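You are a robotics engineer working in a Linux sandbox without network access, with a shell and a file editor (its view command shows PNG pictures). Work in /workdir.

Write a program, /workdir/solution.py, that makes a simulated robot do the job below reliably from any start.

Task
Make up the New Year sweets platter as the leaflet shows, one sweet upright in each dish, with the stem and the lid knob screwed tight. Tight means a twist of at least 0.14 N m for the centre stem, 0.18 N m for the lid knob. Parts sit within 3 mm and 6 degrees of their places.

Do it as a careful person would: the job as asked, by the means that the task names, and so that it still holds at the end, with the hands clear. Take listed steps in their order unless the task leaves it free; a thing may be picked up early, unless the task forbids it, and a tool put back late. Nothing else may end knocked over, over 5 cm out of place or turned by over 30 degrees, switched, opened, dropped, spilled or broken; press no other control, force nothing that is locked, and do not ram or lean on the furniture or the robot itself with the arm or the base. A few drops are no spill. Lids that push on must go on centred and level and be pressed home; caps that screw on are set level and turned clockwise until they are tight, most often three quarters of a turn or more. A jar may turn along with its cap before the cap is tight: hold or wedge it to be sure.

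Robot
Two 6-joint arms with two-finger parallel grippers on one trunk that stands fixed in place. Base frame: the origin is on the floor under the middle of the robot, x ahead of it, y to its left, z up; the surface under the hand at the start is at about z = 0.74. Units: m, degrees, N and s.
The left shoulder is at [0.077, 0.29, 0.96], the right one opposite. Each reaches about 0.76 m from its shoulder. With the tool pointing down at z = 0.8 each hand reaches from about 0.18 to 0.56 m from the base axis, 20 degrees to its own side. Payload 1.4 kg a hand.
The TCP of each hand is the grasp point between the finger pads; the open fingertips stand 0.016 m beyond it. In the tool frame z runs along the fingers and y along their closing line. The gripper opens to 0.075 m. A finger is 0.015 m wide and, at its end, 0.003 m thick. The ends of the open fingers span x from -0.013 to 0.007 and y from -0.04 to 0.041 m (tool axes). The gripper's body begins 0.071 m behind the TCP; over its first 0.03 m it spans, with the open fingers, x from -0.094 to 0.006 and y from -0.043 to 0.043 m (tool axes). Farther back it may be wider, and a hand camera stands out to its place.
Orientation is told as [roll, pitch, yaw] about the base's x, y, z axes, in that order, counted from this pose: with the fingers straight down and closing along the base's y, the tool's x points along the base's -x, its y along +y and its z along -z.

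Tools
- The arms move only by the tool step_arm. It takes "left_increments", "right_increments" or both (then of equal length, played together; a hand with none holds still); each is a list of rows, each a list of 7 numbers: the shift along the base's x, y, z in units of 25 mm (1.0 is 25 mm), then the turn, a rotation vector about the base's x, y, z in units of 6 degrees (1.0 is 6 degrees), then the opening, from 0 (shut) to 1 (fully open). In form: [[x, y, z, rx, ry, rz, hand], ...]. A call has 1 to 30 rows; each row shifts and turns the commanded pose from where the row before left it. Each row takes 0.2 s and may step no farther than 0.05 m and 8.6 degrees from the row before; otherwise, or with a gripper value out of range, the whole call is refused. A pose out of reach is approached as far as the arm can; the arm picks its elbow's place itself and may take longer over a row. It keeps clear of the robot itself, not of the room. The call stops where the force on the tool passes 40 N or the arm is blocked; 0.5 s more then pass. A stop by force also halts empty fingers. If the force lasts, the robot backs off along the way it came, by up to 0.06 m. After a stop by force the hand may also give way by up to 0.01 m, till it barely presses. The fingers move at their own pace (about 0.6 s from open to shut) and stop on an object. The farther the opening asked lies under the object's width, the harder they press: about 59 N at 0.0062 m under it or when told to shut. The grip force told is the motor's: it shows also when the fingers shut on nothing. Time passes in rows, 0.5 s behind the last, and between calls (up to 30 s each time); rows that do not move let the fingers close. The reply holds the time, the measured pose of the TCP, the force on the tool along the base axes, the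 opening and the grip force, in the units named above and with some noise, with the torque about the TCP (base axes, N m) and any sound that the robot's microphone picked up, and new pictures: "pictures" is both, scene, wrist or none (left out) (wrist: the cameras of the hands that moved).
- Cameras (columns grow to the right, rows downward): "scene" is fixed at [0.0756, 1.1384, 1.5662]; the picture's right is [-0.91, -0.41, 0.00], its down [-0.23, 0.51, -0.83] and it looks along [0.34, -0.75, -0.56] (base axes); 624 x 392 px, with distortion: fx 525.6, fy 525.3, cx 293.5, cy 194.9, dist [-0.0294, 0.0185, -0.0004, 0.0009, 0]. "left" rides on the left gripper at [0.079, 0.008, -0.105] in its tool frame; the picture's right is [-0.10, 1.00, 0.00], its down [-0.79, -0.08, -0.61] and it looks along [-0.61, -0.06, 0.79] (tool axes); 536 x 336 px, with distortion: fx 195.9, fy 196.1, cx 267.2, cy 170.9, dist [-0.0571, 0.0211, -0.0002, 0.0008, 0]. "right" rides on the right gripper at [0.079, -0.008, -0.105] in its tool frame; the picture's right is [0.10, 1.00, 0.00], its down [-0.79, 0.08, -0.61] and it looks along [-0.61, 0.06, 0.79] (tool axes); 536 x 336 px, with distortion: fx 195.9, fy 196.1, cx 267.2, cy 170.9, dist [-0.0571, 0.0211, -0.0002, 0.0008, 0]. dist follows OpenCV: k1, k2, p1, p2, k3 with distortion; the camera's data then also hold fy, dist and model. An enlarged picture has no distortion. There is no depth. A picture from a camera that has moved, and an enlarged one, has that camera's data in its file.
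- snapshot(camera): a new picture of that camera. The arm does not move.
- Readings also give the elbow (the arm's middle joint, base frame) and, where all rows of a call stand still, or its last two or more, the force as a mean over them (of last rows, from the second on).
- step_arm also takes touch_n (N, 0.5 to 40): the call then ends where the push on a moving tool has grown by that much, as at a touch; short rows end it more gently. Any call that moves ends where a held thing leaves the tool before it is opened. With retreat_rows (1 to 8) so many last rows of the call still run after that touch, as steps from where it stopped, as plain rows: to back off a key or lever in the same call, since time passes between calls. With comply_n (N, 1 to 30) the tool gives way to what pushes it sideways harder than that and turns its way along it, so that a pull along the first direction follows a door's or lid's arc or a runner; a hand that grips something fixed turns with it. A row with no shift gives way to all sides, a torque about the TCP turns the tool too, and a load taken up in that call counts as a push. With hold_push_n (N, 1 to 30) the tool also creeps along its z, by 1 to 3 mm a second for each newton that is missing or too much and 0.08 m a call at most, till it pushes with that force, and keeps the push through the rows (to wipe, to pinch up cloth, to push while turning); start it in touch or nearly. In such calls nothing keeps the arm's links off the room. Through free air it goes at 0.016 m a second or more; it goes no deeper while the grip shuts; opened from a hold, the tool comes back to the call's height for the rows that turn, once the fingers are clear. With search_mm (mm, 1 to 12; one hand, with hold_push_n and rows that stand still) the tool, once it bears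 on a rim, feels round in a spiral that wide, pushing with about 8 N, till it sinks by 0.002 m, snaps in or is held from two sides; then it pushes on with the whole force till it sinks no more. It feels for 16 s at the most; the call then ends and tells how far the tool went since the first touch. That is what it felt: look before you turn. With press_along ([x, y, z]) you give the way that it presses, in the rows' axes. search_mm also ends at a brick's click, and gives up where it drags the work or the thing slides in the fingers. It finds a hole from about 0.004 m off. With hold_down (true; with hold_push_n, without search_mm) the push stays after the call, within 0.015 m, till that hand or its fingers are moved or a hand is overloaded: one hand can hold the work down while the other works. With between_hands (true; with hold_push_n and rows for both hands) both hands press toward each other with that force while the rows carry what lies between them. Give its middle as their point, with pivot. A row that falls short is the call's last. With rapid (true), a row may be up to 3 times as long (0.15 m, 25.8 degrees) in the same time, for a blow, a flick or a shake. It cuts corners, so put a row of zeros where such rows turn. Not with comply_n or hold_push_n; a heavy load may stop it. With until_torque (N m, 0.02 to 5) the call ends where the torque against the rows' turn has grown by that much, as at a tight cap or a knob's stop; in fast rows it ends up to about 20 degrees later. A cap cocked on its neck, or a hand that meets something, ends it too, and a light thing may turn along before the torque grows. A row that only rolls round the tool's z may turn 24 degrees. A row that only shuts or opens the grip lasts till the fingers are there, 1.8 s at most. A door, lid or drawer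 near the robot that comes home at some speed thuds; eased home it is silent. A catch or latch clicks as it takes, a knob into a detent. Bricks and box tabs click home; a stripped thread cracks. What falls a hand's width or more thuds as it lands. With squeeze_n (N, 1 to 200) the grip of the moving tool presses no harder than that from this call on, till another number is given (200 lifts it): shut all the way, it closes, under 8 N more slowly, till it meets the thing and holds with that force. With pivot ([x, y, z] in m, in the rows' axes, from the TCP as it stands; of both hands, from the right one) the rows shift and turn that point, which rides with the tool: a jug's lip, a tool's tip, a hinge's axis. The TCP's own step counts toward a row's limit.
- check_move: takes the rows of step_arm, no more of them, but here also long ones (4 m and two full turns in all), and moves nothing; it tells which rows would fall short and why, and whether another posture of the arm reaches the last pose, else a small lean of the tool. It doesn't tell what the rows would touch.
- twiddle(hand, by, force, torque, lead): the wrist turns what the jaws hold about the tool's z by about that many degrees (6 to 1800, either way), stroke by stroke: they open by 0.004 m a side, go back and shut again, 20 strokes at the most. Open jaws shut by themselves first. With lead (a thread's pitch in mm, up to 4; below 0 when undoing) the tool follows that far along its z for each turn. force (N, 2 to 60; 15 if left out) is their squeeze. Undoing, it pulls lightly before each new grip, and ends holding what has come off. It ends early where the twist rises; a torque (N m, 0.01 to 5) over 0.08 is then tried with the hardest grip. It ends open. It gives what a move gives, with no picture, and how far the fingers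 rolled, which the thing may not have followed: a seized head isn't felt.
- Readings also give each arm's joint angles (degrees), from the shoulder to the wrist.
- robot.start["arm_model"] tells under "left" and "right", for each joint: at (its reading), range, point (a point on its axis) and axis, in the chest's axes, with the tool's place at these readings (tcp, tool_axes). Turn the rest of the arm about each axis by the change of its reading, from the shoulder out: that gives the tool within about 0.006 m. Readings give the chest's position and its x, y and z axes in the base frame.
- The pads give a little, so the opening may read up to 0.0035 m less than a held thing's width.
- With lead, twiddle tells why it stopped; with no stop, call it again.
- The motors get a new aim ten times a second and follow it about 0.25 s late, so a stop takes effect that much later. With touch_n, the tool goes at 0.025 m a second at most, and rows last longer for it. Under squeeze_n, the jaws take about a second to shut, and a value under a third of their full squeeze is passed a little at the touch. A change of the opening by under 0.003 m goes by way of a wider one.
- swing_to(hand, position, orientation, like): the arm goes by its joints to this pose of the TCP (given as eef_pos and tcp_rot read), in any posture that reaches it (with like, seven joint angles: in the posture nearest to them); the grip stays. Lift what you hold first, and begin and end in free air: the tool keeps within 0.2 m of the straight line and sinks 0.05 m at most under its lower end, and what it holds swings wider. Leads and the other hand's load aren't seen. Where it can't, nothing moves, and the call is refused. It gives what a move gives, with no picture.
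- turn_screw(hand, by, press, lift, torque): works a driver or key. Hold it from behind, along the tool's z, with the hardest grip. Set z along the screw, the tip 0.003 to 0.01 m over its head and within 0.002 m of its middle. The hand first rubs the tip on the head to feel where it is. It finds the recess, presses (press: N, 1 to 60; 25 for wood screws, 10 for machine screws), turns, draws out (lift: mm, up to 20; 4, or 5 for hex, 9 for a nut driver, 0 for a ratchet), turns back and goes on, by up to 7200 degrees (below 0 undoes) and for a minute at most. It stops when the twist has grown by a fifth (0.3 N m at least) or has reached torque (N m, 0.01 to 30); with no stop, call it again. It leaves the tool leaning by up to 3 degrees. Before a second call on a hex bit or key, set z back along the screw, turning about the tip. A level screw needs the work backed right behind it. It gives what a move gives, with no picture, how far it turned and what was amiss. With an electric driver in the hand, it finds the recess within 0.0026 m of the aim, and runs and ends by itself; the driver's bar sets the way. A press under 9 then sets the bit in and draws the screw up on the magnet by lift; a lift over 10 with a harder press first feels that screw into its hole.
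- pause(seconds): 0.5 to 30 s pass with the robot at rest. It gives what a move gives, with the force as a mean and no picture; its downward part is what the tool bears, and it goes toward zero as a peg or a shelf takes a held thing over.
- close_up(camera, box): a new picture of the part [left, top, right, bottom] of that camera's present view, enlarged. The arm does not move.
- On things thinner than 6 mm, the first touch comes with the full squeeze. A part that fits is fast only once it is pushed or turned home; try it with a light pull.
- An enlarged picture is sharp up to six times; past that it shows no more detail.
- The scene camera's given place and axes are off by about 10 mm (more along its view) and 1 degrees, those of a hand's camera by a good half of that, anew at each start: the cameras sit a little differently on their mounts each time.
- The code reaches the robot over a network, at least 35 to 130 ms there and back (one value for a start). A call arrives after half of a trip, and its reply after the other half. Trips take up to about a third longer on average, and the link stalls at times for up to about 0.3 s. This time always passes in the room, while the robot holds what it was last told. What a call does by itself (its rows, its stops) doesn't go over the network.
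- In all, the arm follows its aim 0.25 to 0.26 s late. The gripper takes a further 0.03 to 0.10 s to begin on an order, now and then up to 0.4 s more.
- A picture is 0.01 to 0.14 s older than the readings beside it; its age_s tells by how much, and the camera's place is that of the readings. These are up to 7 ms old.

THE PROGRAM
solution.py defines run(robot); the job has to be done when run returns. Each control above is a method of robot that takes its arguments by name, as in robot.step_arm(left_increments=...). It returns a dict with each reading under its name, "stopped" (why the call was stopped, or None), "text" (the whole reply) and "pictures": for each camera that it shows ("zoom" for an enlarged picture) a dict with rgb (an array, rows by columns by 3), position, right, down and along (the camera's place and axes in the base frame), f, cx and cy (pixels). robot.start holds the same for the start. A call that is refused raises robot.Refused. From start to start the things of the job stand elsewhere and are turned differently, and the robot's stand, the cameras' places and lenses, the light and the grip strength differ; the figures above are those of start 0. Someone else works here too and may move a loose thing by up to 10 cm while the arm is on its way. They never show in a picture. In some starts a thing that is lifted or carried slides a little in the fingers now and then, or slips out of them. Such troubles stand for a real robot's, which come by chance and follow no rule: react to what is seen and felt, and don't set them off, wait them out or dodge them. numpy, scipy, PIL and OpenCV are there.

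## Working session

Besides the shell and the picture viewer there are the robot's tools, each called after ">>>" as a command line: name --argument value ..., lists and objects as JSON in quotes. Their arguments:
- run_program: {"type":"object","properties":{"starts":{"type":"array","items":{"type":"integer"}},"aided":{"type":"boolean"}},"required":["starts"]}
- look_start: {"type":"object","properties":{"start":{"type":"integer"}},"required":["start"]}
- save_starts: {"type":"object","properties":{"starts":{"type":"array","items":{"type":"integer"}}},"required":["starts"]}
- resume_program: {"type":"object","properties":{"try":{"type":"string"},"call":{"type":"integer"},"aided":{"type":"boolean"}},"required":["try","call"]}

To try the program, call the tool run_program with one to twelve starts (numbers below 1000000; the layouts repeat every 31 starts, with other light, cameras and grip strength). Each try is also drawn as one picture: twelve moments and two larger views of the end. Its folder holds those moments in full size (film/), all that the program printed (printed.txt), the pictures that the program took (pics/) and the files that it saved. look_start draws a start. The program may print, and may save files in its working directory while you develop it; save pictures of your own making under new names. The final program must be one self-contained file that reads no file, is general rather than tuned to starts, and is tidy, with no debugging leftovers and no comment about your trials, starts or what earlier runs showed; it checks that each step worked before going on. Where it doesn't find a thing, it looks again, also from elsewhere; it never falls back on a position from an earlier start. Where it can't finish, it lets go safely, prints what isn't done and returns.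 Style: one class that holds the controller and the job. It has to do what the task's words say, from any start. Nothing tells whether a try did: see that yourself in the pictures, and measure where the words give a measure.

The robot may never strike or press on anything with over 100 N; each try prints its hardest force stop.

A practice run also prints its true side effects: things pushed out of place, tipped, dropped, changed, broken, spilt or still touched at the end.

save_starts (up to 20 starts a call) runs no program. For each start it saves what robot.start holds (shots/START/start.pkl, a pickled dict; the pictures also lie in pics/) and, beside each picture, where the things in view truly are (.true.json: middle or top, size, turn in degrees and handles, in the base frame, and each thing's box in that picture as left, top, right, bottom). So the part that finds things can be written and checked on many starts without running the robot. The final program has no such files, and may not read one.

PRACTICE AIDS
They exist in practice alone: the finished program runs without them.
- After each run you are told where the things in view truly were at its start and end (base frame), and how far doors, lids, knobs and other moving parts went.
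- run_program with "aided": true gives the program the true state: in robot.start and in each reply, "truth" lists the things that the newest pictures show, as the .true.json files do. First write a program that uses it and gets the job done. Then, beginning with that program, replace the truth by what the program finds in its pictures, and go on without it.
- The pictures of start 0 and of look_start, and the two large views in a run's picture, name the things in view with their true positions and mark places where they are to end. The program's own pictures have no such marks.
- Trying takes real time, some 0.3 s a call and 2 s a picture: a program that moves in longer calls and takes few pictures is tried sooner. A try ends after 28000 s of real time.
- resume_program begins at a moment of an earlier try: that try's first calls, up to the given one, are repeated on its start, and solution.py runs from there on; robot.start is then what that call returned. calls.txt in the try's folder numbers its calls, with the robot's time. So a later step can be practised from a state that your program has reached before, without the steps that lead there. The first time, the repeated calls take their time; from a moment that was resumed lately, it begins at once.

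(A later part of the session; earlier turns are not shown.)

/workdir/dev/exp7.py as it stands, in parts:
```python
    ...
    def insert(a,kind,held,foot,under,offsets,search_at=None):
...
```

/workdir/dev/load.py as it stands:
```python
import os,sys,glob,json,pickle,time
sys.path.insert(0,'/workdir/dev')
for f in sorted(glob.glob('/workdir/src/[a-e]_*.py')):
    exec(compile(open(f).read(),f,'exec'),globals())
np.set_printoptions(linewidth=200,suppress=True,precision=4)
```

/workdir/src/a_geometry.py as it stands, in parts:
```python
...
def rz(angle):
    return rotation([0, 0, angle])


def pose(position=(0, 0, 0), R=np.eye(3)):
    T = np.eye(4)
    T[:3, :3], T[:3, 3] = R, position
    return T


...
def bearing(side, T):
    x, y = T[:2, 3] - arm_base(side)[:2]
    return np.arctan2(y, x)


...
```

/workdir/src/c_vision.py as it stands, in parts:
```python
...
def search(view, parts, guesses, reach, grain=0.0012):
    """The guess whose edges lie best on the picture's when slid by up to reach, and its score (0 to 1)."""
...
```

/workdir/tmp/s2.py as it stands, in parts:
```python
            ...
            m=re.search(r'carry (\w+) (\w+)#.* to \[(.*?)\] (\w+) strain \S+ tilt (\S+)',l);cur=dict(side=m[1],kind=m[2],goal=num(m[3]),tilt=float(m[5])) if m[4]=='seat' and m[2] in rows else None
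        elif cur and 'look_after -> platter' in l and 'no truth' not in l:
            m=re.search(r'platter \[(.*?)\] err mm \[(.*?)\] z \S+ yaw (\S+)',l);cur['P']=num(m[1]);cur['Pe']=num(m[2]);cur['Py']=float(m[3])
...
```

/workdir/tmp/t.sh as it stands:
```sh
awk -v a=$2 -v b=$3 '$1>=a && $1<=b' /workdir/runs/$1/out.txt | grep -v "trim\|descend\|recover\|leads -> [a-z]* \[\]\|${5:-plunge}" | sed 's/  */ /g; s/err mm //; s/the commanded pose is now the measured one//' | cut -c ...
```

```bash
cd /workdir; for r in 62 77; do grep "look_after -> platter\|carry\|check_seat" runs/024_start$r/out.txt | sed 's/  */ /g; s/err mm //; s/tilt est.*//; s/strain.*//' | cut -c1-120 | awk '{printf "%s\n",$0}' | sed 's/look_after -> //' | cut -d' ' -f2,4- | head -75; echo; done
```

```text
56 carry left jelly#8 [390.9 97.7 0.0 y-30] to [465.0 340.0 0.0 y-60] spot 
73 carry right jelly#9 [366.5 -58.3 0.0 y45] to [360.0 -125.0 0.0 y-30] spot 
94 platter [550.7 32.3 0.0 y0] [-1.3 10.3] z 0.0 yaw 0.3 
105 carry right stem#1 [630.9 -149.5 0.0 y15] to [345.0 160.0 0.0 y120] spot 
122 carry left stem#1 [345.0 160.0 0.0 y-30] to [436.5 30.8 11.5 y-102] seat 
135 platter [438.0 33.3 0.0 y4] [-1. 8.3] z 0.0 yaw 0.5 
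138 platter [437.6 32.6 0.0 y3] [-1.4 7.6] z 0.0 yaw 0.4 
152 check_seat -> stem [0. 0. 0.]
155 platter [435.5 30.9 0.0 y3] [-3.5 5.9] z 0.0 yaw 0.1 
303 carry left cream#3 [394.0 231.3 0.0 y80] to [500.5 30.9 6.0 y1] seat 
314 platter [435.3 31.4 0.0 y2] [-1.7 9.4] z 0.0 yaw 0.6 
317 platter [435.0 30.5 0.0 y1] [-2. 8.5] z 0.0 yaw 0.5 
320 platter [434.9 31.1 0.0 y1] [-2.1 9.1] z 0.0 yaw 0.3 
333 check_seat -> cream [-0.9 0. 0. ]
333 carry left cream#2 [516.9 243.5 0.0 y176] to [402.7 -27.9 6.0 y-118] seat 
345 platter [436.2 31.1 0.0 y2] [-0.8 9.1] z 0.0 yaw 0.7 
348 platter [434.8 29.4 0.0 y2] [-2.2 7.4] z 0.0 yaw 0.7 
351 platter [434.8 29.6 0.0 y2] [-2.2 7.6] z 0.0 yaw 0.5 
366 check_seat -> cream [-1.3 -0.4 0. ]
366 carry left cream#4 [639.5 227.1 0.0 y-168] to [399.9 86.2 6.0 y122] seat 
380 platter [435.8 29.8 0.0 y2] [-1.2 7.8] z 0.0 yaw 0.7 
399 check_seat -> cream [-1.4 -0.2 0. ]
399 carry left green#6 [506.9 504.2 0.0 y0] to [368.7 28.2 6.0 y-178] seat 
413 platter [436.7 28.3 0.0 y2] [-0.3 6.3] z 0.0 yaw 0.5 
416 platter [436.7 29.0 0.0 y2] [-0.3 7. ] z 0.0 yaw 0.5 
419 platter [437.1 28.3 0.0 y2] [0.1 6.3] z 0.0 yaw 0.5 
437 check_seat -> green [-1.4 0.2 0. ]
437 carry left green#5 [383.3 349.6 0.0 y101] to [468.5 87.5 6.0 y62] seat 
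448 platter [436.9 31.2 0.0 y2] [-0.1 9.2] z 0.0 yaw 0.6 
451 platter [436.6 30.2 0.0 y1] [-0.4 8.2] z 0.0 yaw 0.4 
466 check_seat -> green [-0.2 0.3 0. ]
466 carry left green#7 [718.6 392.9 0.0 y178] to [435.0 235.0 0.0 y100] spot 
484 carry left green#7 [435.0 235.0 0.0 y100] to [470.5 -27.0 6.0 y-59] seat 
496 platter [436.1 30.1 0.0 y2] [-0.9 8.1] z 0.0 yaw 0.9 
499 platter [435.2 29.4 0.0 y2] [-1.8 7.4] z 0.0 yaw 0.9 
519 check_seat -> green [ 1.4 -0.8 0. ]
519 carry left jelly#8 [463.8 339.2 0.0 y0] to [507.3 32.2 10.0 y-73] seat 
530 platter [436.4 31.7 0.0 y2] [-0.6 9.7] z 0.0 yaw 0.7 
534 platter [435.4 30.4 0.0 y2] [-1.6 8.4] z 0.0 yaw 0.6 
541 check_seat -> jelly [-0.9 0.5 0. ]
541 carry left jelly#9 [356.8 -127.4 0.0 y-75] to [397.7 91.5 10.0 y32] seat 
556 platter [435.8 28.6 0.0 y1] [-1.2 6.6] z 0.0 yaw 0.3 
559 platter [437.0 29.9 0.0 y2] [0. 7.9] z 0.0 yaw 0.6 
566 check_seat -> jelly [0.1 0.2 0. ]
566 carry right jelly#10 [382.5 -192.3 0.0 y15] to [401.8 -34.1 10.0 y-29] seat 
579 platter [434.9 29.7 0.0 y2] [-2.1 7.7] z 0.0 yaw 0.7 
587 check_seat -> jelly [-1.9 0.2 0. ]
587 carry right ingot#11 [439.7 -131.4 0.0 y2] to [363.2 27.1 10.0 y92] seat 
598 platter [434.7 30.1 0.0 y2] [-2.3 8.1] z 0.0 yaw 0.7 
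602 platter [435.0 29.5 0.0 y2] [-2. 7.5] z 0.0 yaw 0.5 
616 check_seat -> ingot [-0.2 -0.2 0. ]
616 carry right ingot#12 [402.5 -286.1 0.0 y-20] to [471.9 -32.1 10.0 y31] seat 
627 platter [434.1 28.5 0.0 y2] [-2.9 6.5] z 0.0 yaw 0.6 
644 carry left ingot#12 [473.5 -31.7 9.6 y26] to [467.7 92.2 10.0 y-28] seat 
658 platter [436.0 28.9 0.0 y1] [-1. 6.9] z 0.0 yaw 0.4 
661 platter [436.5 30.0 0.0 y1] [-0.5 8. ] z 0.0 yaw 0.4 
668 check_seat -> ingot [-1.6 0.8 0. ]
668 carry right ingot#13 [369.3 -398.5 0.0 y-80] to [473.7 -31.7 10.0 y31] seat 
680 platter [434.6 28.7 0.0 y1] [-2.4 6.7] z 0.0 yaw 0.5 
684 platter [433.9 29.3 0.0 y2] [-3.1 7.3] z 0.0 yaw 0.6 
697 check_seat -> ingot [1.7 0.8 0. ]
697 carry right lid#14 [638.4 -358.9 0.0 y-0] to [540.0 -215.0 0.0 y75] spot 
717 carry right lid#14 [540.0 -215.0 0.0 y15] to [433.5 29.2 15.7 y92] seat 
732 platter [434.4 28.6 0.0 y1] [-2.6 6.6] z 0.0 yaw 0.5 
735 platter [433.9 29.1 0.0 y1] [-3.1 7.1] z 0.0 yaw 0.5 
749 check_seat -> lid [0.6 1.5 0. ]
749 carry right knob#15 [399.8 -461.1 0.0 y-30] to [433.2 27.9 66.7 y106] seat 
760 platter [433.3 27.2 0.0 y1] [-3.7 5.2] z 0.0 yaw 0.3 
773 platter [432.6 28.1 0.0 y1] [-4.4 6.1] z 0.0 yaw 0.4 
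778 platter [432.6 27.4 0.0 y1] [-4.4 5.4] z 0.0 yaw 0.4 
787 check_seat -> knob [0. 0. 0.]
791 platter [437.1 31.6 0.0 y2] [0.1 9.6] z 0.0 yaw 0.5 

56 carry right jelly#8 [393.4 -71.4 0.0 y30] to [390.0 -140.0 0.0 y90] spot 
74 carry right ingot#11 [357.0 68.0 0.0 y23] to [465.0 -155.0 0.0 y0] spot 
94 platter [551.4 117.0 0.0 y0] [-10.6 -1. ] z 0.0 yaw 0.3 
103 carry right stem#1 [492.4 -99.5 0.0 y75] to [442.6 34.1 11.5 y-16] seat 
116 platter [443.3 34.3 0.0 y-1] [-9.7 -3.7] z 0.0 yaw 0.3 
119 platter [442.0 35.4 0.0 y-1] [-11. -2.6] z 0.0 yaw 0.4 
126 platter [443.3 34.4 0.0 y-1] [-9.7 -3.6] z 0.0 yaw 0.4 
129 platter [442.5 34.5 0.0 y-1] [-10.5 -3.5] z 0.0 yaw 0.4 
132 platter [442.9 34.9 0.0 y-1] [-10.1 -3.1] z 0.0 yaw 0.4 
139 platter [442.7 34.0 0.0 y-1] [-10.3 -4. ] z 0.0 yaw 0.4 
149 check_seat -> stem [0. 0. 0.]
153 platter [444.0 36.5 0.0 y-1] [-9. -1.5] z 0.0 yaw 0.5 
302 carry left cream#3 [383.7 396.7 0.0 y147] to [505.2 33.0 6.0 y-3] seat 
315 platter [440.2 38.3 0.0 y-2] [-8.8 -1.7] z 0.0 yaw 0.5 
318 platter [439.9 38.5 0.0 y-3] [-9.1 -1.5] z 0.0 yaw 0.5 
337 check_seat -> cream [-1.4 0.4 0. ]
337 carry left cream#2 [530.4 319.9 0.0 y-152] to [408.9 97.2 6.0 y117] seat 
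349 platter [440.7 37.4 0.0 y-3] [-8.3 -2.6] z 0.0 yaw 0.3 
352 platter [440.5 37.6 0.0 y-3] [-8.5 -2.4] z 0.0 yaw 0.5 
366 check_seat -> cream [-1.4 -0.3 0. ]
366 carry left cream#4 [698.7 380.3 0.0 y93] to [510.0 340.0 0.0 y20] spot 
387 carry left cream#4 [510.0 340.0 0.0 y20] to [404.2 -18.7 6.0 y-123] seat 
400 platter [440.2 37.9 0.0 y-3] [-8.8 -2.1] z 0.0 yaw 0.4 
403 platter [440.4 37.5 0.0 y-3] [-8.6 -2.5] z 0.0 yaw 0.4 
420 check_seat -> cream [-0.6 0. 0. ]
420 carry left green#5 [545.1 523.1 0.0 y176] to [474.8 93.1 6.0 y58] seat 
431 platter [441.2 38.8 0.0 y-3] [-7.8 -1.2] z 0.0 yaw 0.4 
434 platter [440.8 37.8 0.0 y-3] [-8.2 -2.2] z 0.0 yaw 0.2 
458 check_seat -> green [-0.7 0.6 0. ]
458 carry left green#6 [403.7 587.1 0.0 y-48] to [373.8 40.2 6.0 y177] seat 
470 platter [441.3 36.8 0.0 y-3] [-7.7 -3.2] z 0.0 yaw 0.3 
473 platter [441.6 36.9 0.0 y-3] [-7.4 -3.1] z 0.0 yaw 0.4 
492 check_seat -> green [-0.8 0.3 0. ]
515 carry left green#7 [663.1 491.2 0.0 y-167] to [570.0 250.0 0.0 y-160] spot 
535 carry left green#7 [570.0 250.0 0.0 y-160] to [470.1 -21.8 6.0 y-63] seat 
550 platter [438.4 37.3 0.0 y-3] [-10.6 -2.7] z 0.0 yaw 0.5 
570 check_seat -> green [-0.9 -1.1 0. ]
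570 carry left jelly#10 [389.5 205.8 0.0 y-15] to [510.7 33.6 10.0 y-78] seat 
582 platter [440.0 37.3 0.0 y-3] [-9. -2.7] z 0.0 yaw 0.2 
585 platter [440.3 37.4 0.0 y-3] [-8.7 -2.6] z 0.0 yaw 0.2 
595 check_seat -> jelly [-0.1 -0.6 0. ]
595 carry left jelly#9 [414.6 289.0 0.0 y0] to [407.0 101.4 10.0 y42] seat 
616 carry left jelly#9 [436.3 219.5 0.0 y-15] to [407.9 102.1 10.0 y42] seat 
628 platter [440.0 36.7 0.0 y-3] [-9. -3.3] z 0.0 yaw 0.3 
637 check_seat -> jelly [-0.2 -1.7 0. ]
637 carry right jelly#8 [387.2 -143.9 0.0 y30] to [401.3 -23.9 10.0 y-33] seat 
649 platter [439.7 38.2 0.0 y-3] [-9.3 -1.8] z 0.0 yaw 0.0 
652 platter [439.7 38.6 0.0 y-3] [-9.3 -1.4] z 0.0 yaw 0.1 
658 check_seat -> jelly [ 0.2 -0.5 0. ]
658 carry right ingot#13 [379.4 -292.4 0.0 y-63] to [367.7 41.8 10.0 y87] seat 
669 platter [440.3 37.0 0.0 y-3] [-8.7 -3. ] z 0.0 yaw 0.3 
681 check_seat -> ingot [1.2 0.4 0. ]
681 carry right ingot#11 [467.7 -157.2 0.0 y-4] to [472.2 -26.6 10.0 y27] seat 
692 platter [441.5 36.1 0.0 y-3] [-7.5 -3.9] z 0.0 yaw 0.1 
695 platter [440.0 37.0 0.0 y-3] [-9. -3.] z 0.0 yaw 0.3 
699 platter [440.5 37.3 0.0 y-3] [-8.5 -2.7] z 0.0 yaw 0.3 
712 check_seat -> ingot [1.6 0.4 0. ]
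712 carry right ingot#12 [566.5 -95.2 0.0 y-22] to [375.0 -125.0 0.0 y90] spot 
728 carry left ingot#12 [375.0 -125.0 0.0 y-90] to [478.5 98.0 10.0 y-33] seat 
742 platter [440.2 37.5 0.0 y-3] [-8.8 -2.5] z 0.0 yaw 0.2 
745 platter [440.3 37.5 0.0 y-3] [-8.7 -2.5] z 0.0 yaw 0.2 
753 check_seat -> ingot [-0.5 0.4 0. ]
753 carry right lid#14 [607.0 -331.8 0.0 y-0] to [440.1 36.7 15.7 y72] seat 
765 platter [441.2 33.8 0.0 y-3] [-7.8 -6.2] z 0.0 yaw -0.2 
769 platter [439.3 36.3 0.0 y-3] [-9.7 -3.7] z 0.0 yaw 0.2 
772 platter [439.5 36.2 0.0 y-3] [-9.5 -3.8] z 0.0 yaw 0.1 
785 check_seat -> lid [0.9 1.4 0. ]
785 carry right knob#15 [390.8 -366.3 0.0 y-15] to [438.6 35.3 66.7 y87] seat 
796 platter [439.9 33.3 0.0 y-3] [-9.1 -6.7] z 0.0 yaw -0.1 
804 platter [438.8 35.4 0.0 y-3] [-10.2 -4.6] z 0.0 yaw 0.1 
817 platter [438.5 34.4 0.0 y-3] [-10.5 -5.6] z 0.0 yaw 0.2 
820 platter [438.0 34.5 0.0 y-3] [-11. -5.5] z 0.0 yaw 0.2 
835 check_seat -> knob [0. 0. 0.]
839 platter [440.5 39.2 0.0 y-3] [-8.5 -0.8] z 0.0 yaw 0.2 
```

```bash
cd /workdir; for r in 78 79; do n=$(grep -n "carry .* knob" runs/024_start$r/out.txt | head -1 | cut -d: -f2 | awk '{print $1}'); echo == $r $n; bash tmp/t.sh 024_start$r $n $((n+330)) 150 "plunge\|clasp\|tighten\|stop" | grep -v "look_after -> platter" | sed 's/F \[.*//; s/tilt est/t/; s/yaw 0.0//' | head -64; done
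```

```text
== 78 708
 708 1378.0 look_after -> lid [401.8 43.7 16.4 y-18] [4.2 0.5] z -0.6  t 0.9 true 0
 708 1378.0 check_seat -> lid [-0.8 -0.5 0. ]
 708 1378.0 == advance lid
 708 1378.0 == advance knob
 708 1378.0 carry right knob#15 [243.3 -237.5 0.0 y75] to [402.7 44.1 66.7 y-18] seat strain 0.25 tilt 20 lean 0>0 at [-6. 0.]
 711 1385.5 look_after -> knob [244.5 -234.1 0.0 y75] [7.5 1.9] z 0.0  t 0.0 true 0
 715 1394.0 pick -> 
 720 1403.7 check_hold change [-0.2 0.3 -0.7 0.4 0.1 0.1] [6.5 0.4] z 1.0  t 2.9 true 3
 723 1406.1 check_hold change [-0. 0.4 0.1 0.7 -0.2 0.2] [6.4 0.4] z 0.9  t 2.5 true 2
 726 1408.8 check_hold change [-0. 0.1 -0. 0.1 -0. 0. ] [5.9 0.1] z 1.2  t 2.3 true 2
 729 1415.8 land aimed [-0.1 -0. 0. ] sank 0.0 of 8.0 end [-0. -0. -0.] q6 66 
 732 1418.2 check_hold change [ 0.1 0. -0.1 0.1 -0.1 0. ] [6.4 0.6] z 0.1  t 3.2 true 2
 735 1420.4 check_hold change [-0.1 -0. 0.1 -0.1 0.1 -0. ] [5.4 1.1] z 1.1  t 1.9 true 2
 738 1427.0 land aimed [ 0.1 0.2 -0. ] sank 1.0 of 8.0 end [-0.1 0.2 -1. ] q6 64 
 741 1429.5 check_hold change [-0. 0.1 0.1 0.1 -0. 0. ] [6.3 1. ] z -0.2  t 1.7 true 1
 745 1437.8 land aimed [-0.1 -0.1 0. ] sank 0.6 of 8.0 end [-0.3 -0.1 -0.6] q6 65 
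 748 1440.1 check_hold change [ 0. 0. -0.1 0. -0. 0. ] [6. 0.6] z 0.2  t 2.9 true 2
 754 1451.8 land aimed [ 0.3 -0. -0.1] sank 0.9 of 8.0 end [ 0.1 -0. -0.9] q6 65 
 757 1454.3 check_hold change [-0.1 -0. 0.1 -0.1 0. -0. ] [5.8 0.6] z 0.5  t 2.1 true 1
 760 1456.4 check_hold change [ 0.3 0.1 -0.2 0.4 -0.2 0.1] [5.3 0.4] z 0.9  t 2.6 true 2
 764 1464.4 land aimed [-0. 0.3 0. ] sank 0.8 of 8.0 end [-0.2 0.3 -0.8] q6 64 
 767 1466.9 check_hold change [ 0.3 -0.3 -0.4 -0.4 0. -0.1] [6.1 0.3] z -0.8  t 1.2 true 0
 770 1469.2 check_hold change [-0.5 0.2 0.5 0.2 0.1 0. ] [5. 1.2] z 0.3  t 2.4 true 2
 774 1473.1 check_hold change [ 0.1 -0.1 -0.1 -0.1 0. -0. ] [5.3 0.5] z 0.3  t 2.2 true 2
 781 1486.6 land aimed [ 0.5 0.2 -0.1] sank 1.1 of 8.0 end [ 0.3 0.1 -1.1] q6 66 
 784 1489.1 check_hold change [ 0.1 -0.3 -0.1 -0.5 0.1 -0.1] [6. 0.8] z 0.7  t 2.1 true 2
 787 1491.3 check_hold change [-0.2 0.3 0.2 0.5 -0.1 0.1] [5.5 0.7] z 0.6  t 2.8 true 2
 791 1495.3 check_hold change [-0.1 -0.1 0.1 -0.3 0.1 -0.1] [5.2 1.3] z 1.0  t 1.9 true 1
 801 1513.9 land aimed [-0. 0.2 -0. ] sank 0.7 of 8.0 end [-0.1 0.2 -0.7] q6 65 
 804 1516.3 check_hold change [ 0.2 0.1 -0.1 0.3 -0.2 0.1] [4.3 0.2] z -3.6  t 2.3 true 2
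 807 1518.5 check_hold change [ 0.2 0. -0.1 0.1 -0.1 0. ] [5.6 1.1] z 0.8  t 2.2 true 2
 811 1526.8 land aimed [ 0.2 0.4 -0.1] sank 0.9 of 8.0 end [-0. 0.3 -0.9] q6 65 
 814 1529.2 check_hold change [-0.1 0.1 0.1 0.1 0. 0. ] [5.6 0.6] z 0.7  t 2.6 true 2
 817 1531.2 check_hold change [-0.1 -0.1 -0. -0.2 0.1 -0.1] [5. 0.7] z 0.5  t 1.7 true 2
 821 1539.7 land aimed [ 0.1 0.2 -0. ] sank 1.0 of 8.0 end [-0.1 0.3 -1. ] q6 65 
 824 1542.2 check_hold change [-0.4 0. 0.4 -0.2 0.2 -0.1] [4.9 0.6] z 0.8  t 1.7 true 2
 828 1546.0 check_hold change [ 0.3 -0. -0.3 0.1 -0.1 0. ] [5.3 0.7] z 0.6  t 2.7 true 2
 831 1548.0 check_hold change [ 0.1 0.1 -0.1 0.3 -0.1 0.1] [5.4 0.7] z 0.6  t 2.3 true 2
 835 1556.2 land aimed [ 0.2 0.3 -0.1] sank 0.8 of 8.0 end [ 0.1 0.3 -0.8] q6 65 
 838 1558.7 check_hold change [-0.1 -0.1 0. -0.2 0.1 -0.1] [5.4 1.2] z 0.7  t 2.5 true 3
 841 1560.8 check_hold change [ 0. -0. 0. -0. -0. 0.] [4.6 0.5] z 0.9  t 2.0 true 3
 849 1575.9 land aimed [-0.2 0.4 0. ] sank 0.9 of 8.0 end [-0.3 0.4 -0.9] q6 66 
 852 1578.4 check_hold change [-0.3 0.1 0.3 -0. 0.1 -0. ] [5.3 1.6] z 1.2  t 2.7 true 2
 855 1580.6 check_hold change [ 0.2 0. -0.2 0.1 -0.1 0. ] [4.5 0.7] z 1.1  t 2.0 true 3
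 861 1592.5 land aimed [ 0.3 0.3 -0.1] sank 0.8 of 8.0 end [ 0.1 0.3 -0.8] q6 66 
 864 1595.0 check_hold change [ 0.2 -0.4 -0.2 -0.5 0.1 -0.1] [4.6 0.8] z 0.2  t 2.0 true 3
 867 1597.2 check_hold change [-0.2 -0. 0.1 -0.1 0.1 -0. ] [5.6 0.6] z 0.9  t 2.3 true 3
 875 1612.1 land aimed [ 0.3 0.4 -0.1] sank 0.7 of 8.0 end [ 0.1 0.4 -0.7] q6 65 
 878 1614.4 check_hold change [-0.6 0.1 0.5 -0.2 0.3 -0. ] [4.3 1.1] z 1.4  t 2.0 true 2
 881 1616.5 check_hold change [ 0.5 0.3 -0.4 0.7 -0.4 0.2] [4.5 0.8] z 1.3  t 2.8 true 3
 884 1618.5 check_hold change [ 0.3 -0.3 -0.2 -0.3 -0.1 -0.1] [5.4 0.9] z 1.4  t 1.9 true 3
 891 1631.8 land aimed [ 0.4 -0.2 -0.1] sank 1.1 of 8.0 end [ 0.2 -0.2 -1.1] q6 65 
 894 1634.2 check_hold change [-0.3 0.1 0.1 -0. 0.1 -0. ] [5.4 1.2] z 1.2  t 2.4 true 3
 897 1636.2 check_hold change [-0.1 -0.2 -0. -0.4 0.2 -0.1] [4.7 0.8] z 1.4  t 1.7 true 3
 900 1638.3 check_hold change [-0. 0. 0. 0.1 -0. 0. ] [5.5 0.2] z 0.7  t 2.1 true 3
 907 1651.8 land aimed [-0.1 0.4 0. ] sank 0.6 of 8.0 end [-0.1 0.4 -0.6] q6 63 
 910 1654.1 check_hold change [ 0.1 -0.1 -0.1 -0.1 -0. -0. ] [4.9 1.2] z 0.9  t 2.2 true 3
 913 1656.1 check_hold change [ 0. -0.1 -0. -0.1 0. -0. ] [4.3 0.6] z 1.5  t 2.0 true 3
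 916 1663.0 land aimed [ 0.1 -0.3 -0. ] sank 0.6 of 8.0 end [-0.1 -0.4 -0.6] q6 66 
 919 1665.3 check_hold change [ 0.3 0.4 -0. 0.8 -0.4 0.2] [4.9 1.1] z 0.6  t 3.2 true 3
 922 1667.6 check_hold change [-0.3 -0.3 0. -0.6 0.3 -0.2] [5.5 0.9] z 0.7  t 1.3 true 3
 925 1669.8 check_hold change [ 0.1 -0.2 -0.2 -0.2 0. -0.1] [5.4 0.2] z 0.4  t 1.9 true 3
 939 1694.8 land aimed [ 0.2 1.4 -0.1] sank 1.0 of 8.0 end [ 0.2 1.4 -1. ] q6 67 
 942 1697.3 check_hold change [-0.1 0.1 0.1 0.2 -0. 0. ] [5.9 1.1] z -0.0  t 3.1 true 2
== 79 866
 866 1602.3 look_after -> lid [416.6 52.8 16.2 y2] [-14.1 4.9] z -0.8  t 0.9 true 0
 866 1602.3 check_seat -> lid [-0.9 -0.3 0. ]
 866 1602.3 == advance lid
 866 1602.3 == advance knob
 866 1602.3 carry right knob#15 [408.1 -361.9 0.0 y-15] to [417.5 52.9 66.7 y92] seat strain 0.30 tilt 20 lean 0>0 at [-6. 0.]
 869 1608.4 look_after -> knob [407.9 -360.7 0.0 y-15] [-10.1 5.3] z 0.0  t 0.0 true 0
 875 1619.5 pick -> 
 880 1628.6 check_hold change [ 0.4 0.9 -0.6 0.3 -0.7 -0.2] [-11.9 5.1] z 1.1  t 3.2 true 3
 883 1630.7 check_hold change [ 0.2 0.3 -0.1 0.1 -0.4 -0.1] [-14.4 6.2] z 0.2  t 2.5 true 2
 886 1632.8 check_hold change [-0.1 -0.4 0. -0.2 0.2 0.1] [-13.9 6.2] z 0.1  t 1.8 true 1
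 893 1645.9 land aimed [ 0.1 -0.1 -0. ] sank -0.3 of 8.0 end [0.4 0. 0.3] q6 -49 
 896 1648.3 check_hold change [ 0. 0.2 -0.1 0.1 -0.1 -0. ] [-14.1 6.2] z 0.3  t 3.1 true 2
 899 1650.5 check_hold change [ 0. 0. 0. 0. -0.1 -0. ] [-14.2 6.3] z 0.5  t 2.1 true 1
 902 1652.6 check_hold change [-0.1 -0.1 0.1 -0.1 0.1 0. ] [-14.1 6.3] z 1.0  t 2.1 true 2
 911 1669.4 land aimed [ 0.4 -0.6 -0.1] sank 1.6 of 8.0 end [-0.2 -0.6 -1.6] q6 -50 
 914 1671.9 check_hold change [ 0.1 0.3 -0.1 0.1 -0.2 -0.1] [-14. 5.8] z 0.9  t 3.5 true 3
 917 1674.3 check_hold change [ 0. 0.1 0. 0. -0. -0. ] [-14.8 5.9] z 0.1  t 2.1 true 1
 921 1682.4 land aimed [ 0.1 0.2 -0. ] sank 1.7 of 8.0 end [-0.3 0.3 -1.7] q6 -48 
 924 1684.9 check_hold change [-0.1 -0.3 -0. -0.1 0.2 0. ] [-14.3 6.1] z 0.0  t 2.7 true 2
 930 1696.4 land aimed [ 0. 0.1 -0. ] sank 1.6 of 8.0 end [-0.5 0.1 -1.6] q6 -49 
 933 1698.8 check_hold change [ 0. 0.1 0.1 0.1 -0.1 -0. ] [-14.5 6.2] z 0.8  t 3.2 true 3
 937 1702.6 check_hold change [-0.1 -0.3 0. -0.1 0.2 0. ] [-14. 5.3] z 0.5  t 2.2 true 2
 940 1709.1 land aimed [ 0.1 -0.3 -0. ] sank 1.5 of 8.0 end [-0.7 -0.3 -1.5] q6 -46 
 943 1711.5 check_hold change [ 0.1 0.4 -0.2 0.1 -0.2 -0. ] [-14. 5.5] z -0.1  t 2.5 true 2
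 947 1719.5 land aimed [ 0. -0. -0.] sank 1.8 of 8.0 end [-0.4 -0.1 -1.8] q6 -47 
 950 1722.0 check_hold change [-0.1 -0.2 0.1 -0.1 0.2 0.1] [-14.8 5.7] z -0.2  t 2.6 true 2
 953 1724.0 check_hold change [ 0.1 0.1 0.1 0. -0.1 -0. ] [-13.7 5.1] z -0.1  t 2.3 true 2
 957 1727.5 check_hold change [-0. -0. -0. -0. 0.1 0. ] [-14.2 5.5] z 0.6  t 2.3 true 2
 966 1743.9 land aimed [ 0.1 0. -0. ] sank 1.7 of 8.0 end [-0.4 0.1 -1.7] q6 -49 
 969 1746.3 check_hold change [ 0.1 -0. 0. 0. -0.3 -0.1] [-14.6 5.8] z 0.6  t 3.2 true 3
 974 1751.8 check_hold change [-0.1 0.2 -0. 0.1 0.1 0. ] [-13.8 6.2] z 0.5  t 2.2 true 2
 982 1766.3 land aimed [ 0.2 0.7 -0. ] sank 1.7 of 8.0 end [-0.2 0.9 -1.7] q6 -49 
 985 1768.7 check_hold change [ 0.1 0.2 -0. 0.1 -0.1 -0. ] [-15.1 5.6] z 0.4  t 2.7 true 2
 989 1772.5 check_hold change [-0. -0.1 0. -0. 0. 0. ] [-14.2 5.3] z 0.1  t 2.1 true 1
 993 1780.7 land aimed [ 0.1 0.2 -0. ] sank 1.9 of 8.0 end [-0.2 0.2 -1.9] q6 -49 
 996 1783.1 check_hold change [-0.1 -0.1 -0. -0. 0.1 0. ] [-14.9 5.9] z 0.3  t 2.5 true 2
 999 1785.4 check_hold change [-0. -0.1 0. -0. 0.1 0. ] [-14.6 5.5] z 0.3  t 2.2 true 2
1008 1801.6 land aimed [ 0.2 -1. -0.1] sank 2.1 of 8.0 end [-0.2 -1. -2.1] q6 -49 
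1011 1804.0 check_hold change [-0.1 -0.1 -0. -0. 0.1 0. ] [-15. 6.] z 0.3  t 3.0 true 3
1014 1806.3 check_hold change [ 0.1 0.1 -0. 0. -0.1 -0. ] [-14.7 5.4] z 0.1  t 1.8 true 1
1018 1814.4 land aimed [-0.1 -0.1 0. ] sank 1.5 of 8.0 end [-0.8 0.2 -1.5] q6 -50 
1021 1816.8 check_hold change [ 0.1 0.1 0.1 0.1 -0.1 -0. ] [-14.6 5.9] z 0.6  t 2.0 true 1
1025 1820.7 check_hold change [-0.1 -0.2 -0.1 -0.1 0.1 0. ] [-14.1 5.8] z 0.3  t 2.1 true 2
1029 1829.2 land aimed [ 0. -0.3 -0. ] sank 1.9 of 8.0 end [-0.3 -0.2 -1.9] q6 -51 
1032 1831.6 check_hold change [ 0.1 0.3 0. 0.1 -0.1 -0. ] [-15. 5.5] z 0.1  t 2.7 true 2
1042 1850.0 land aimed [ 0.2 0.1 -0.1] sank 2.0 of 8.0 end [-0.2 0.1 -2. ] q6 -51 
1045 1852.4 check_hold change [-0. 0. 0. 0. -0. 0.] [-14.4 5.9] z 0.4  t 2.8 true 2
1048 1854.9 check_hold change [-0.1 -0.3 -0. -0.1 0.2 0. ] [-15. 5.1] z -0.6  t 2.1 true 2
1054 1866.6 land aimed [ 0.1 -0.1 -0. ] sank 2.0 of 8.0 end [-0.8 -0.1 -2. ] q6 -50 
1057 1869.0 check_hold change [ 0.1 0.2 0. 0.1 -0.2 -0. ] [-15. 6.] z -0.3  t 2.7 true 2
1060 1871.4 check_hold change [-0.1 -0.1 -0. -0. 0.1 0. ] [-14.6 4.8] z 0.5  t 2.4 true 2
1063 1873.3 check_hold change [-0. -0.1 -0. -0. 0. 0. ] [-13.9 5.6] z 0.2  t 2.1 true 2
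1066 1879.9 land aimed [ 0.2 -0.1 -0. ] sank 2.1 of 8.0 end [-0. -0.1 -2.1] q6 -46 
1069 1882.3 check_hold change [-0.1 -0.1 0.1 -0. 0.2 0.1] [-15.3 5.1] z -0.1  t 2.3 true 2
1072 1884.3 check_hold change [ 0.1 0.1 -0.1 0.1 -0.2 -0.1] [-13.2 5.4] z 1.4  t 2.3 true 2
1076 1892.8 land aimed [-0.1 -0.3 -0.1] sank 1.6 of 8.0 end [-0.7 -0.1 -1.6] q6 -51 
1079 1895.2 check_hold change [ 0. 0.1 0. 0. -0.1 -0. ] [-14.2 5.9] z -0.2  t 3.0 true 2
1082 1897.6 check_hold change [-0.1 -0.1 -0. -0. 0.2 0. ] [-14.7 5. ] z 0.2  t 2.0 true 1
1085 1899.6 check_hold change [-0. -0.2 0.1 -0.1 0. 0. ] [-13.9 6. ] z 0.7  t 2.1 true 2
1091 1911.2 land aimed [ 0.2 -0.2 -0. ] sank 1.9 of 8.0 end [ 0.1 -0. -1.9] q6 -50 
1094 1913.7 check_hold change [ 0.1 0.2 0. 0.1 -0.2 -0. ] [-14.8 5.2] z -0.4  t 2.8 true 2
1098 1917.7 check_hold change [-0.1 -0.1 -0. -0.1 0.1 0. ] [-14.2 5.2] z -0.3  t 1.9 true 1
1102 1921.4 check_hold change [ 0.1 0.1 -0. 0. -0.1 -0. ] [-14.1 4.5] z -0.4  t 2.2 true 2
1107 1931.3 land aimed [ 0.1 -0.3 -0. ] sank 1.9 of 8.0 end [-0.3 -0.1 -1.9] q6 -49 
```

```bash
cd /workdir; cat > tmp/k1.py <<'EOF'
import re,glob,sys
for f in sorted(glob.glob(f'/workdir/runs/{sys.argv[1]}_start*/out.txt')):
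    L=open(f).read().split('\n');cur=None;out=[]
    for l in L:
        m=re.search(r'carry (\w+) (\w+)#.* (\w+) strain \S+ tilt (\S+)',l)
        if m:
            cur=[m[1][0],m[2],m[4],0] if m[3]=='seat' and m[2] in('stem','knob','lid','cream','green') else None
            if cur: out.append(cur)
        elif cur and 'land aimed' in l: cur[3]+=1
    print(f.split('/')[-2],' '.join(f'{a}{b[:2]}{t}:{n}' for a,b,t,n in out))
EOF
python3 tmp/k1.py 024; python3 tmp/k1.py 022
```

```text
024_start62 lst10:1 lcr20:2 lcr10:2 lcr-10:2 lgr20:2 lgr10:2 lgr-10:2 rli20:1 rkn20:2
024_start64 rst20:4 lcr-10:0 lcr20:2 lcr10:2 lcr10:2 lgr10:2 lgr20:2 lgr20:2 rli20:2 rkn20:0 rkn10:0 rkn-10:2
024_start66 rst20:1 lcr20:2 lcr10:2 lcr20:2 lgr20:2 lgr10:2 lgr45:2 rli20:1 rkn20:1
024_start68 rst10:1 lcr20:2 lcr10:2 lcr10:2 lgr10:5 lgr10:2 rgr10:2 rli20:1 rkn10:14
024_start69 rst20:1 lcr20:2 lcr10:2 lcr10:2 lgr10:2 lgr10:2 lgr20:2 rli20:1 rkn20:12
024_start75 lst10:1 lcr10:2 lcr10:2 lcr10:2 lgr0:2 lgr10:2 lgr20:3 rli20:1 rkn20:18
024_start76 rst10:1 lcr10:2 lcr20:2 lcr20:4 lgr10:2 lgr20:2 rgr20:2 rli20:7 rkn10:7
024_start77 rst20:3 lcr20:2 lcr10:2 lcr10:2 lgr10:2 lgr10:2 lgr38:2 rli20:1 rkn20:3
024_start78 rst20:1 lcr20:2 lcr10:2 lcr10:2 lgr10:2 lgr20:2 lgr20:2 rli20:1 rkn20:20 rkn10:3
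024_start79 rst20:1 lcr10:2 lcr10:2 lcr10:2 lgr10:2 lgr10:2 lgr20:2 rli20:1 rkn20:20 rkn-10:1
024_start80 rst20:4 lcr20:2 lcr10:2 lcr20:2 lgr10:2 lgr10:2 lgr45:4 rli20:2 rkn20:7
024_start81 rst20:1 lcr10:2 lcr10:2 lcr20:3 lgr10:2 lgr20:2 lgr38:6 rli20:1 rkn20:6
022_start1 rst10:4 lcr20:5 lcr20:2 lcr10:2 lgr20:2 lgr10:2 rgr20:3 rli10:1 rkn10:2
022_start10 
022_start11 lst10:5 lcr10:2 lcr10:2 lcr20:2 lgr10:2 lgr10:2 lgr38:2 rli20:1 rkn20:0 rkn10:2
022_start13 rst10:2 lcr20:2 lcr10:2 lcr10:2 lcr10:2 lgr0:2 lgr10:2 lgr20:2 rli20:1 rkn20:1
022_start14 rst10:1 lcr10:2 lcr20:2 lcr20:2 lgr10:2 lgr10:2 rgr20:3 rli20:1 rkn10:1
022_start15 rst20:1 lcr20:2 lcr10:2 lcr10:2 lgr10:3 lgr10:2 lgr20:2 rli20:1 rkn20:1
022_start2 rst20:1 lcr20:2 lcr10:2 lcr10:2 lgr10:2 lgr20:2 lgr20:2 rli20:1 rkn20:12
022_start3 rst10:7 lcr10:2 lcr10:2 lcr10:2 lgr10:2 lgr20:2 lgr0:2 rli20:1 rkn10:1
022_start4 rst20:1 lcr20:4 lcr10:2 lcr20:2 lgr20:3 lgr10:2 rgr20:2 rli20:1 rkn20:20 rkn20:1
022_start5 rst20:1 lcr20:2 lcr10:2 lcr20:2 lgr10:2 lgr10:2 lgr20:2 rli20:1 rkn20:1
022_start7 rst20:1 lcr20:2 lcr10:2 lcr10:2 lgr10:2 lgr10:2 lgr20:2 rli20:1 rkn20:1
022_start8 rst20:3 lcr20:2 lcr10:2 lcr20:2 lgr0:2 lgr10:2 rgr10:2 rli20:1 rkn20:1
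```

```bash
cd /workdir; cat > tmp/k2.py <<'EOF'
import sys;sys.path.insert(0,'/workdir/dev')
from load import *
import re
num=lambda s:np.array([float(x) for x in re.findall(r'-?\d+\.?\d*',s)])
kind=sys.argv[2]
for f in sorted(glob.glob(f'/workdir/runs/{sys.argv[1]}_start*/out.txt')):
    L=open(f).read().split('\n');cur=None;out=[]
    for l in L:
        m=re.search(r'carry (\w+) (\w+)#.* to \[(.*?)\] (\w+) strain \S+ tilt (\S+)',l)
        if m:
            cur=dict(side=m[1],tilt=m[5],goal=num(m[3]),rows=[]) if m[4]=='seat' and m[2]==kind else None
            if cur: out.append(cur)
        elif cur and 'look_after -> platter' in l and 'no truth' not in l:
            m=re.search(r'platter \[(.*?)\] err mm \[(.*?)\] z \S+ yaw (\S+)',l);cur['Pe']=num(m[2])
        elif cur and 'check_hold' in l and 'no truth' not in l: cur['He']=np.r_[num(re.search(r'err mm \[(.*?)\]',l)[1]),float(re.search(r' z (\S+)',l)[1])]
        elif cur and 'land aimed' in l:
            R=rz(bearing(cur['side'],pose(cur['goal'][:3]/1e3)))[:2,:2]
            cur['rows'].append(np.r_[R.T@(cur['He'][:2]-cur['Pe']),cur['He'][2],float(re.search(r'sank (\S+)',l)[1]),float(re.search(r'q6 (\S+)',l)[1])])
    for c in out:
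        r=np.array(c['rows'])
        if len(r): print(f.split('/')[-2],c['side'][0],c['tilt'],'n',len(r),'rel err r,t mean',r[:,:2].mean(0).round(1),'sd',r[:,:2].std(0).round(1),'zerr %.1f'%r[:,2].mean(),'first sank %.1f'%r[0,3],'q6',r[0,4])
EOF
python3 tmp/k2.py 024 knob; python3 tmp/k2.py 022 knob; echo; python3 tmp/k2.py 024 stem; sed -n 1,100p src/d_plan.py
```

```text
024_start62 r 20 n 2 rel err r,t mean [-0.8 -1.4] sd [0.1 0.5] zerr 1.1 first sank -0.4 q6 -64.0
024_start64 r -10 n 2 rel err r,t mean [ 0.4 -2.6] sd [0.4 0.1] zerr 5.8 first sank -4.8 q6 -104.0
024_start66 r 20 n 1 rel err r,t mean [2. 1.] sd [0. 0.] zerr 1.3 first sank 5.6 q6 -16.0
024_start68 r 10 n 14 rel err r,t mean [ 0.  -2.5] sd [0.3 0.3] zerr 0.7 first sank -1.0 q6 68.0
024_start69 r 20 n 12 rel err r,t mean [ 1.  -2.1] sd [0.4 0.4] zerr 0.6 first sank -0.1 q6 68.0
024_start75 r 20 n 18 rel err r,t mean [ 1.7 -2. ] sd [0.6 0.5] zerr -0.8 first sank 0.7 q6 65.0
024_start76 r 10 n 7 rel err r,t mean [0.9 1.5] sd [0.6 0.4] zerr 1.2 first sank -1.1 q6 -64.0
024_start77 r 20 n 3 rel err r,t mean [-0.4  1.6] sd [0.6 0.5] zerr 0.4 first sank 0.1 q6 -43.0
024_start78 r 20 n 20 rel err r,t mean [ 1.  -2.6] sd [0.5 0.4] zerr 0.8 first sank 0.0 q6 66.0
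024_start78 r 10 n 3 rel err r,t mean [-1.1 -0.8] sd [0.4 0.8] zerr 1.4 first sank -1.6 q6 -59.0
024_start79 r 20 n 20 rel err r,t mean [2.7 2.1] sd [0.6 0.4] zerr 0.3 first sank -0.3 q6 -49.0
024_start79 r -10 n 1 rel err r,t mean [ 1.5 -0.8] sd [0. 0.] zerr 2.6 first sank 5.8 q6 -101.0
024_start80 r 20 n 7 rel err r,t mean [0.9 1.6] sd [0.3 0.3] zerr -0.4 first sank 1.1 q6 -51.0
024_start81 r 20 n 6 rel err r,t mean [ 0.8 -1.9] sd [0.5 0.3] zerr -0.4 first sank 0.2 q6 64.0
022_start1 r 10 n 2 rel err r,t mean [-0.   0.4] sd [0.2 0.1] zerr 0.7 first sank -0.1 q6 -63.0
022_start11 r 10 n 2 rel err r,t mean [-1.5 -0.6] sd [0.1 0. ] zerr 1.6 first sank -2.9 q6 -48.0
022_start13 r 20 n 1 rel err r,t mean [ 0.6 -0.7] sd [0. 0.] zerr 0.8 first sank 7.0 q6 64.0
022_start14 r 10 n 1 rel err r,t mean [0.  0.2] sd [0. 0.] zerr 2.0 first sank 4.1 q6 63.0
022_start15 r 20 n 1 rel err r,t mean [0.9 0.2] sd [0. 0.] zerr -0.3 first sank 5.9 q6 40.0
022_start2 r 20 n 12 rel err r,t mean [ 1.1 -1.7] sd [0.4 0.3] zerr 0.6 first sank -0.2 q6 72.0
022_start3 r 10 n 1 rel err r,t mean [-0.3 -0.4] sd [0. 0.] zerr 1.3 first sank 5.6 q6 62.0
022_start4 r 20 n 20 rel err r,t mean [1.9 1. ] sd [0.5 0.3] zerr 0.8 first sank -0.7 q6 -16.0
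022_start4 r 20 n 1 rel err r,t mean [1.5 0.8] sd [0. 0.] zerr 0.6 first sank 6.8 q6 -16.0
022_start5 r 20 n 1 rel err r,t mean [-0.7  1.2] sd [0. 0.] zerr -0.3 first sank 8.5 q6 -61.0
022_start7 r 20 n 1 rel err r,t mean [ 0.5 -0.9] sd [0. 0.] zerr 0.8 first sank 7.4 q6 68.0
022_start8 r 20 n 1 rel err r,t mean [1.  0.4] sd [0. 0.] zerr 1.5 first sank 6.1 q6 -47.0

024_start62 l 10 n 1 rel err r,t mean [-0.   0.4] sd [0. 0.] zerr 2.1 first sank 7.2 q6 -64.0
024_start64 r 20 n 4 rel err r,t mean [-2.2 -1.6] sd [0.1 0.2] zerr 1.6 first sank -0.7 q6 -65.0
024_start66 r 20 n 1 rel err r,t mean [ 1.1 -0.6] sd [0. 0.] zerr 0.2 first sank 7.7 q6 26.0
024_start68 r 10 n 1 rel err r,t mean [ 0.2 -1.1] sd [0. 0.] zerr 0.3 first sank 7.4 q6 62.0
024_start69 r 20 n 1 rel err r,t mean [-0.2  1.1] sd [0. 0.] zerr -0.5 first sank 6.5 q6 -61.0
024_start75 l 10 n 1 rel err r,t mean [0.4 0.4] sd [0. 0.] zerr 0.5 first sank 7.8 q6 65.0
024_start76 r 10 n 1 rel err r,t mean [0.7 1.5] sd [0. 0.] zerr 1.1 first sank 7.4 q6 -67.0
024_start77 r 20 n 3 rel err r,t mean [-0.3  0.1] sd [0.4 0.6] zerr 0.7 first sank -0.2 q6 60.0
024_start78 r 20 n 1 rel err r,t mean [-1.6 -0.5] sd [0. 0.] zerr -0.2 first sank 5.4 q6 -69.0
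024_start79 r 20 n 1 rel err r,t mean [-0.7 -0. ] sd [0. 0.] zerr 1.4 first sank 7.4 q6 70.0
024_start80 r 20 n 4 rel err r,t mean [-0.6 -0.9] sd [0.7 0.2] zerr 0.6 first sank 1.2 q6 -68.0
024_start81 r 20 n 1 rel err r,t mean [ 0.9 -0.3] sd [0. 0.] zerr 3.1 first sank 5.6 q6 -62.0
# ---------------------------------------------------------------- room, grasps and seats

CELL, MAP_CORNER, MAP_SIZE = 0.002, np.array([0.0, -0.9]), np.array([500, 900])


def cells(points):
    return np.int32(np.clip(np.round((points[..., :2] - MAP_CORNER) / CELL), 0, MAP_SIZE - 1))


def height_map(things, margin):
    """The height of what stands on each cell of the table, with everything widened by margin."""
    lines = []
    for thing in things:
        if lean_of(thing.T) < 20 * DEG:
            lines += [(apply(thing.T, line), width) for line, width in RELIEFS[thing.kind]]
        else:
            points = apply(thing.T, body_points(thing.kind))
            hull = points[cv2.convexHull(cells(points), returnPoints=False)[:, 0]]
            lines.append((np.c_[hull[:, :2], np.full(len(hull), points[:, 2].max())], 0))
    ground = np.full(MAP_SIZE, TABLE, np.float32)
    for line, width in sorted(lines, key=lambda item: item[0][:, 2].max()):
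        corners, top = [cells(line)[:, ::-1].copy()], float(line[:, 2].max())
        if not width:
            cv2.fillPoly(ground, corners, top)
        cv2.polylines(ground, corners, True, top, max(1, round((width + 2 * margin) / CELL)))
    return ground


def leaflet_room(leaflet):
    """Heights that keep the hands off the leaflet, which leans back from its foot."""
    x, y = np.indices(MAP_SIZE) * CELL + (MAP_CORNER - leaflet[:2, 3])[:, None, None]
    return np.float32(TABLE + np.clip((x + 0.004) * 1.6, 0, 0.3) * (np.abs(y) < LEAFLET_FOOT[0, 1] + 0.002))


def heights(ground, points):
    return ground[tuple(cells(points).T)]


def clearance(ground, points):
    return (points[:, 2] - heights(ground, points)).min()


def arched(way, points, ground):
    """The poses of a way, raised in one arch that takes these points of the tool clear over the ground."""
    need = np.pad([P[2, 3] + max(0, 0.02 - clearance(ground, apply(P, points))) for P in way], 1)
    rising, falling = np.maximum.accumulate(need)[2:], np.maximum.accumulate(need[::-1])[:1:-1]
    return [raised(P, level - P[2, 3]) for P, level in zip(way, np.minimum(rising, falling))]


def distance_to_track(points, a, b):
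    along = np.clip((points[..., :2] - a) @ (b - a) / max((b - a) @ (b - a), 1e-9), 0, 1)
    return np.linalg.norm(points[..., :2] - a - along[..., None] * (b - a), axis=-1)


def pinches(places, tip_height, width, gaps, squeeze, tilts=(-10, 0, 10, 20, 30, 38, 45, 50)):
    """Grasps in a thing's frame at places (x, y, heading, drawback). The fingers close level, across the
    heading, end tip_height over the thing's foot, and stand open by gaps to take it and to let it go."""
    hands = [hand_points(width + gap, gap - 0.003) for gap in gaps]
    return [SimpleNamespace(
        tool=pose([x, y, tip_height + 0.008 * (np.cos(tilt) + max(np.sin(tilt), -np.sin(tilt) / 2))],
                  tool_axes(yaw, tilt)) @ pose([0.003, 0, -0.008]),
        width=width, openings=width + np.array(gaps), hands=hands, squeeze=squeeze, tilt=tilt,
        drawback=drawback + abs(tilt - 12 * DEG), tumbling=False)
        for (x, y, yaw, drawback), tilt in product(places, np.array(tilts) * DEG)]


def tumbles(height, width, squeeze, tilts=range(-165, 166, 5)):
    """Grasps for a fallen thing, from all round a line through it at this height."""
    found = pinches([(0, 0, np.pi / 2, 0)], 0, width, (0.016, 0.012), squeeze, tilts)
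    for grasp in found:
        grasp.tool = pose(height * UP, grasp.tool[:3, :3]) @ pose([0.001, 0, -0.01])
        grasp.drawback, grasp.tumbling = 0, True
    return found


def grasps():
    arc = [(*(rz(a) @ [DISH_ARC - DISH_WALL / 2, 0, 0] - [DISH_MIDDLE, 0, 0])[:2], a + turn, 2 * abs(a))
           for a in np.array([0, -13, 13]) * DEG for turn in (np.pi / 2, -np.pi / 2)]
    sides = [(*(rz(s * 30 * DEG) @ [0.072, -s * (DISH_GAP + DISH_WALL / 2), 0] - [DISH_MIDDLE, 0, 0])[:2],
              s * 30 * DEG + turn, 0.3) for s in (1, -1) for turn in (0, np.pi)]
    rim = [(*rz(a * DEG)[:2, 0] * 0.1149, a * DEG + turn, 0)
           for a in (*range(-10, 350, 60), *range(10, 360, 60)) for turn in (np.pi / 2, -np.pi / 2)]
    dish, middle, tight = pinches(arc + sides, 0.0125, 0.0036, (0.024, 0.01), 40), [(0, 0, 0, 0)], [(0, 0, 0, 1.5)]
    return dict(
        platter=pinches(rim, 0.008, 0.0098, (0.022, 0.016), 30, (0, 10, 20, 30)), cream=dish, green=dish,
        jelly=[*pinches(middle, 0.021, 0.043, (0.024, 0.01), 10), *pinches(tight, 0.023, 0.043, (0.012, 0.01), 10),
               *tumbles(0.0305, 0.043, 12), *tumbles(0.012, 0.034, 12, [*range(-160, -120, 5), *range(125, 161, 5)])],
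        ingot=[*pinches(middle, 0.011, 0.032, (0.024, 0.009), 10), *pinches(tight, 0.015, 0.032, (0.012, 0.009), 10),
               *pinches([(0, 0, np.pi / 2, 0.8)], 0.012, 0.047, (0.022, 0.007), 10), *tumbles(0.0202, 0.0465, 12)],
        stem=[*pinches(middle, 0.015, 0.0235, (0.026, 0.018), 45), *pinches(tight, 0.022, 0.0235, (0.014, 0.012), 45),
              *pinches([(0, 0, 0, 3)], 0.048, 0.0056, (0.03, 0.02), 20, (30, 38, 45, 50)), *tumbles(0.023, 0.0235, 45)],
        knob=[*pinches(middle, 0.0035, 0.027, (0.024, 0.016), 45), *tumbles(0.0105, 0.027, 45)],
        lid=pinches(middle, LID_TOP + 0.0025, 0.0285, (0.024, 0.016), 40))


GRASPS = grasps()
SCREW_GRASPS = dict(stem=pinches([(0, 0, 0, 0)], 0.017, 0.0235, (0.026, 0.016), 12, [15])[0],
                    knob=pinches([(0, 0, 0, 0)], 0.0045, 0.027, (0.024, 0.014), 12, [15])[0])
```

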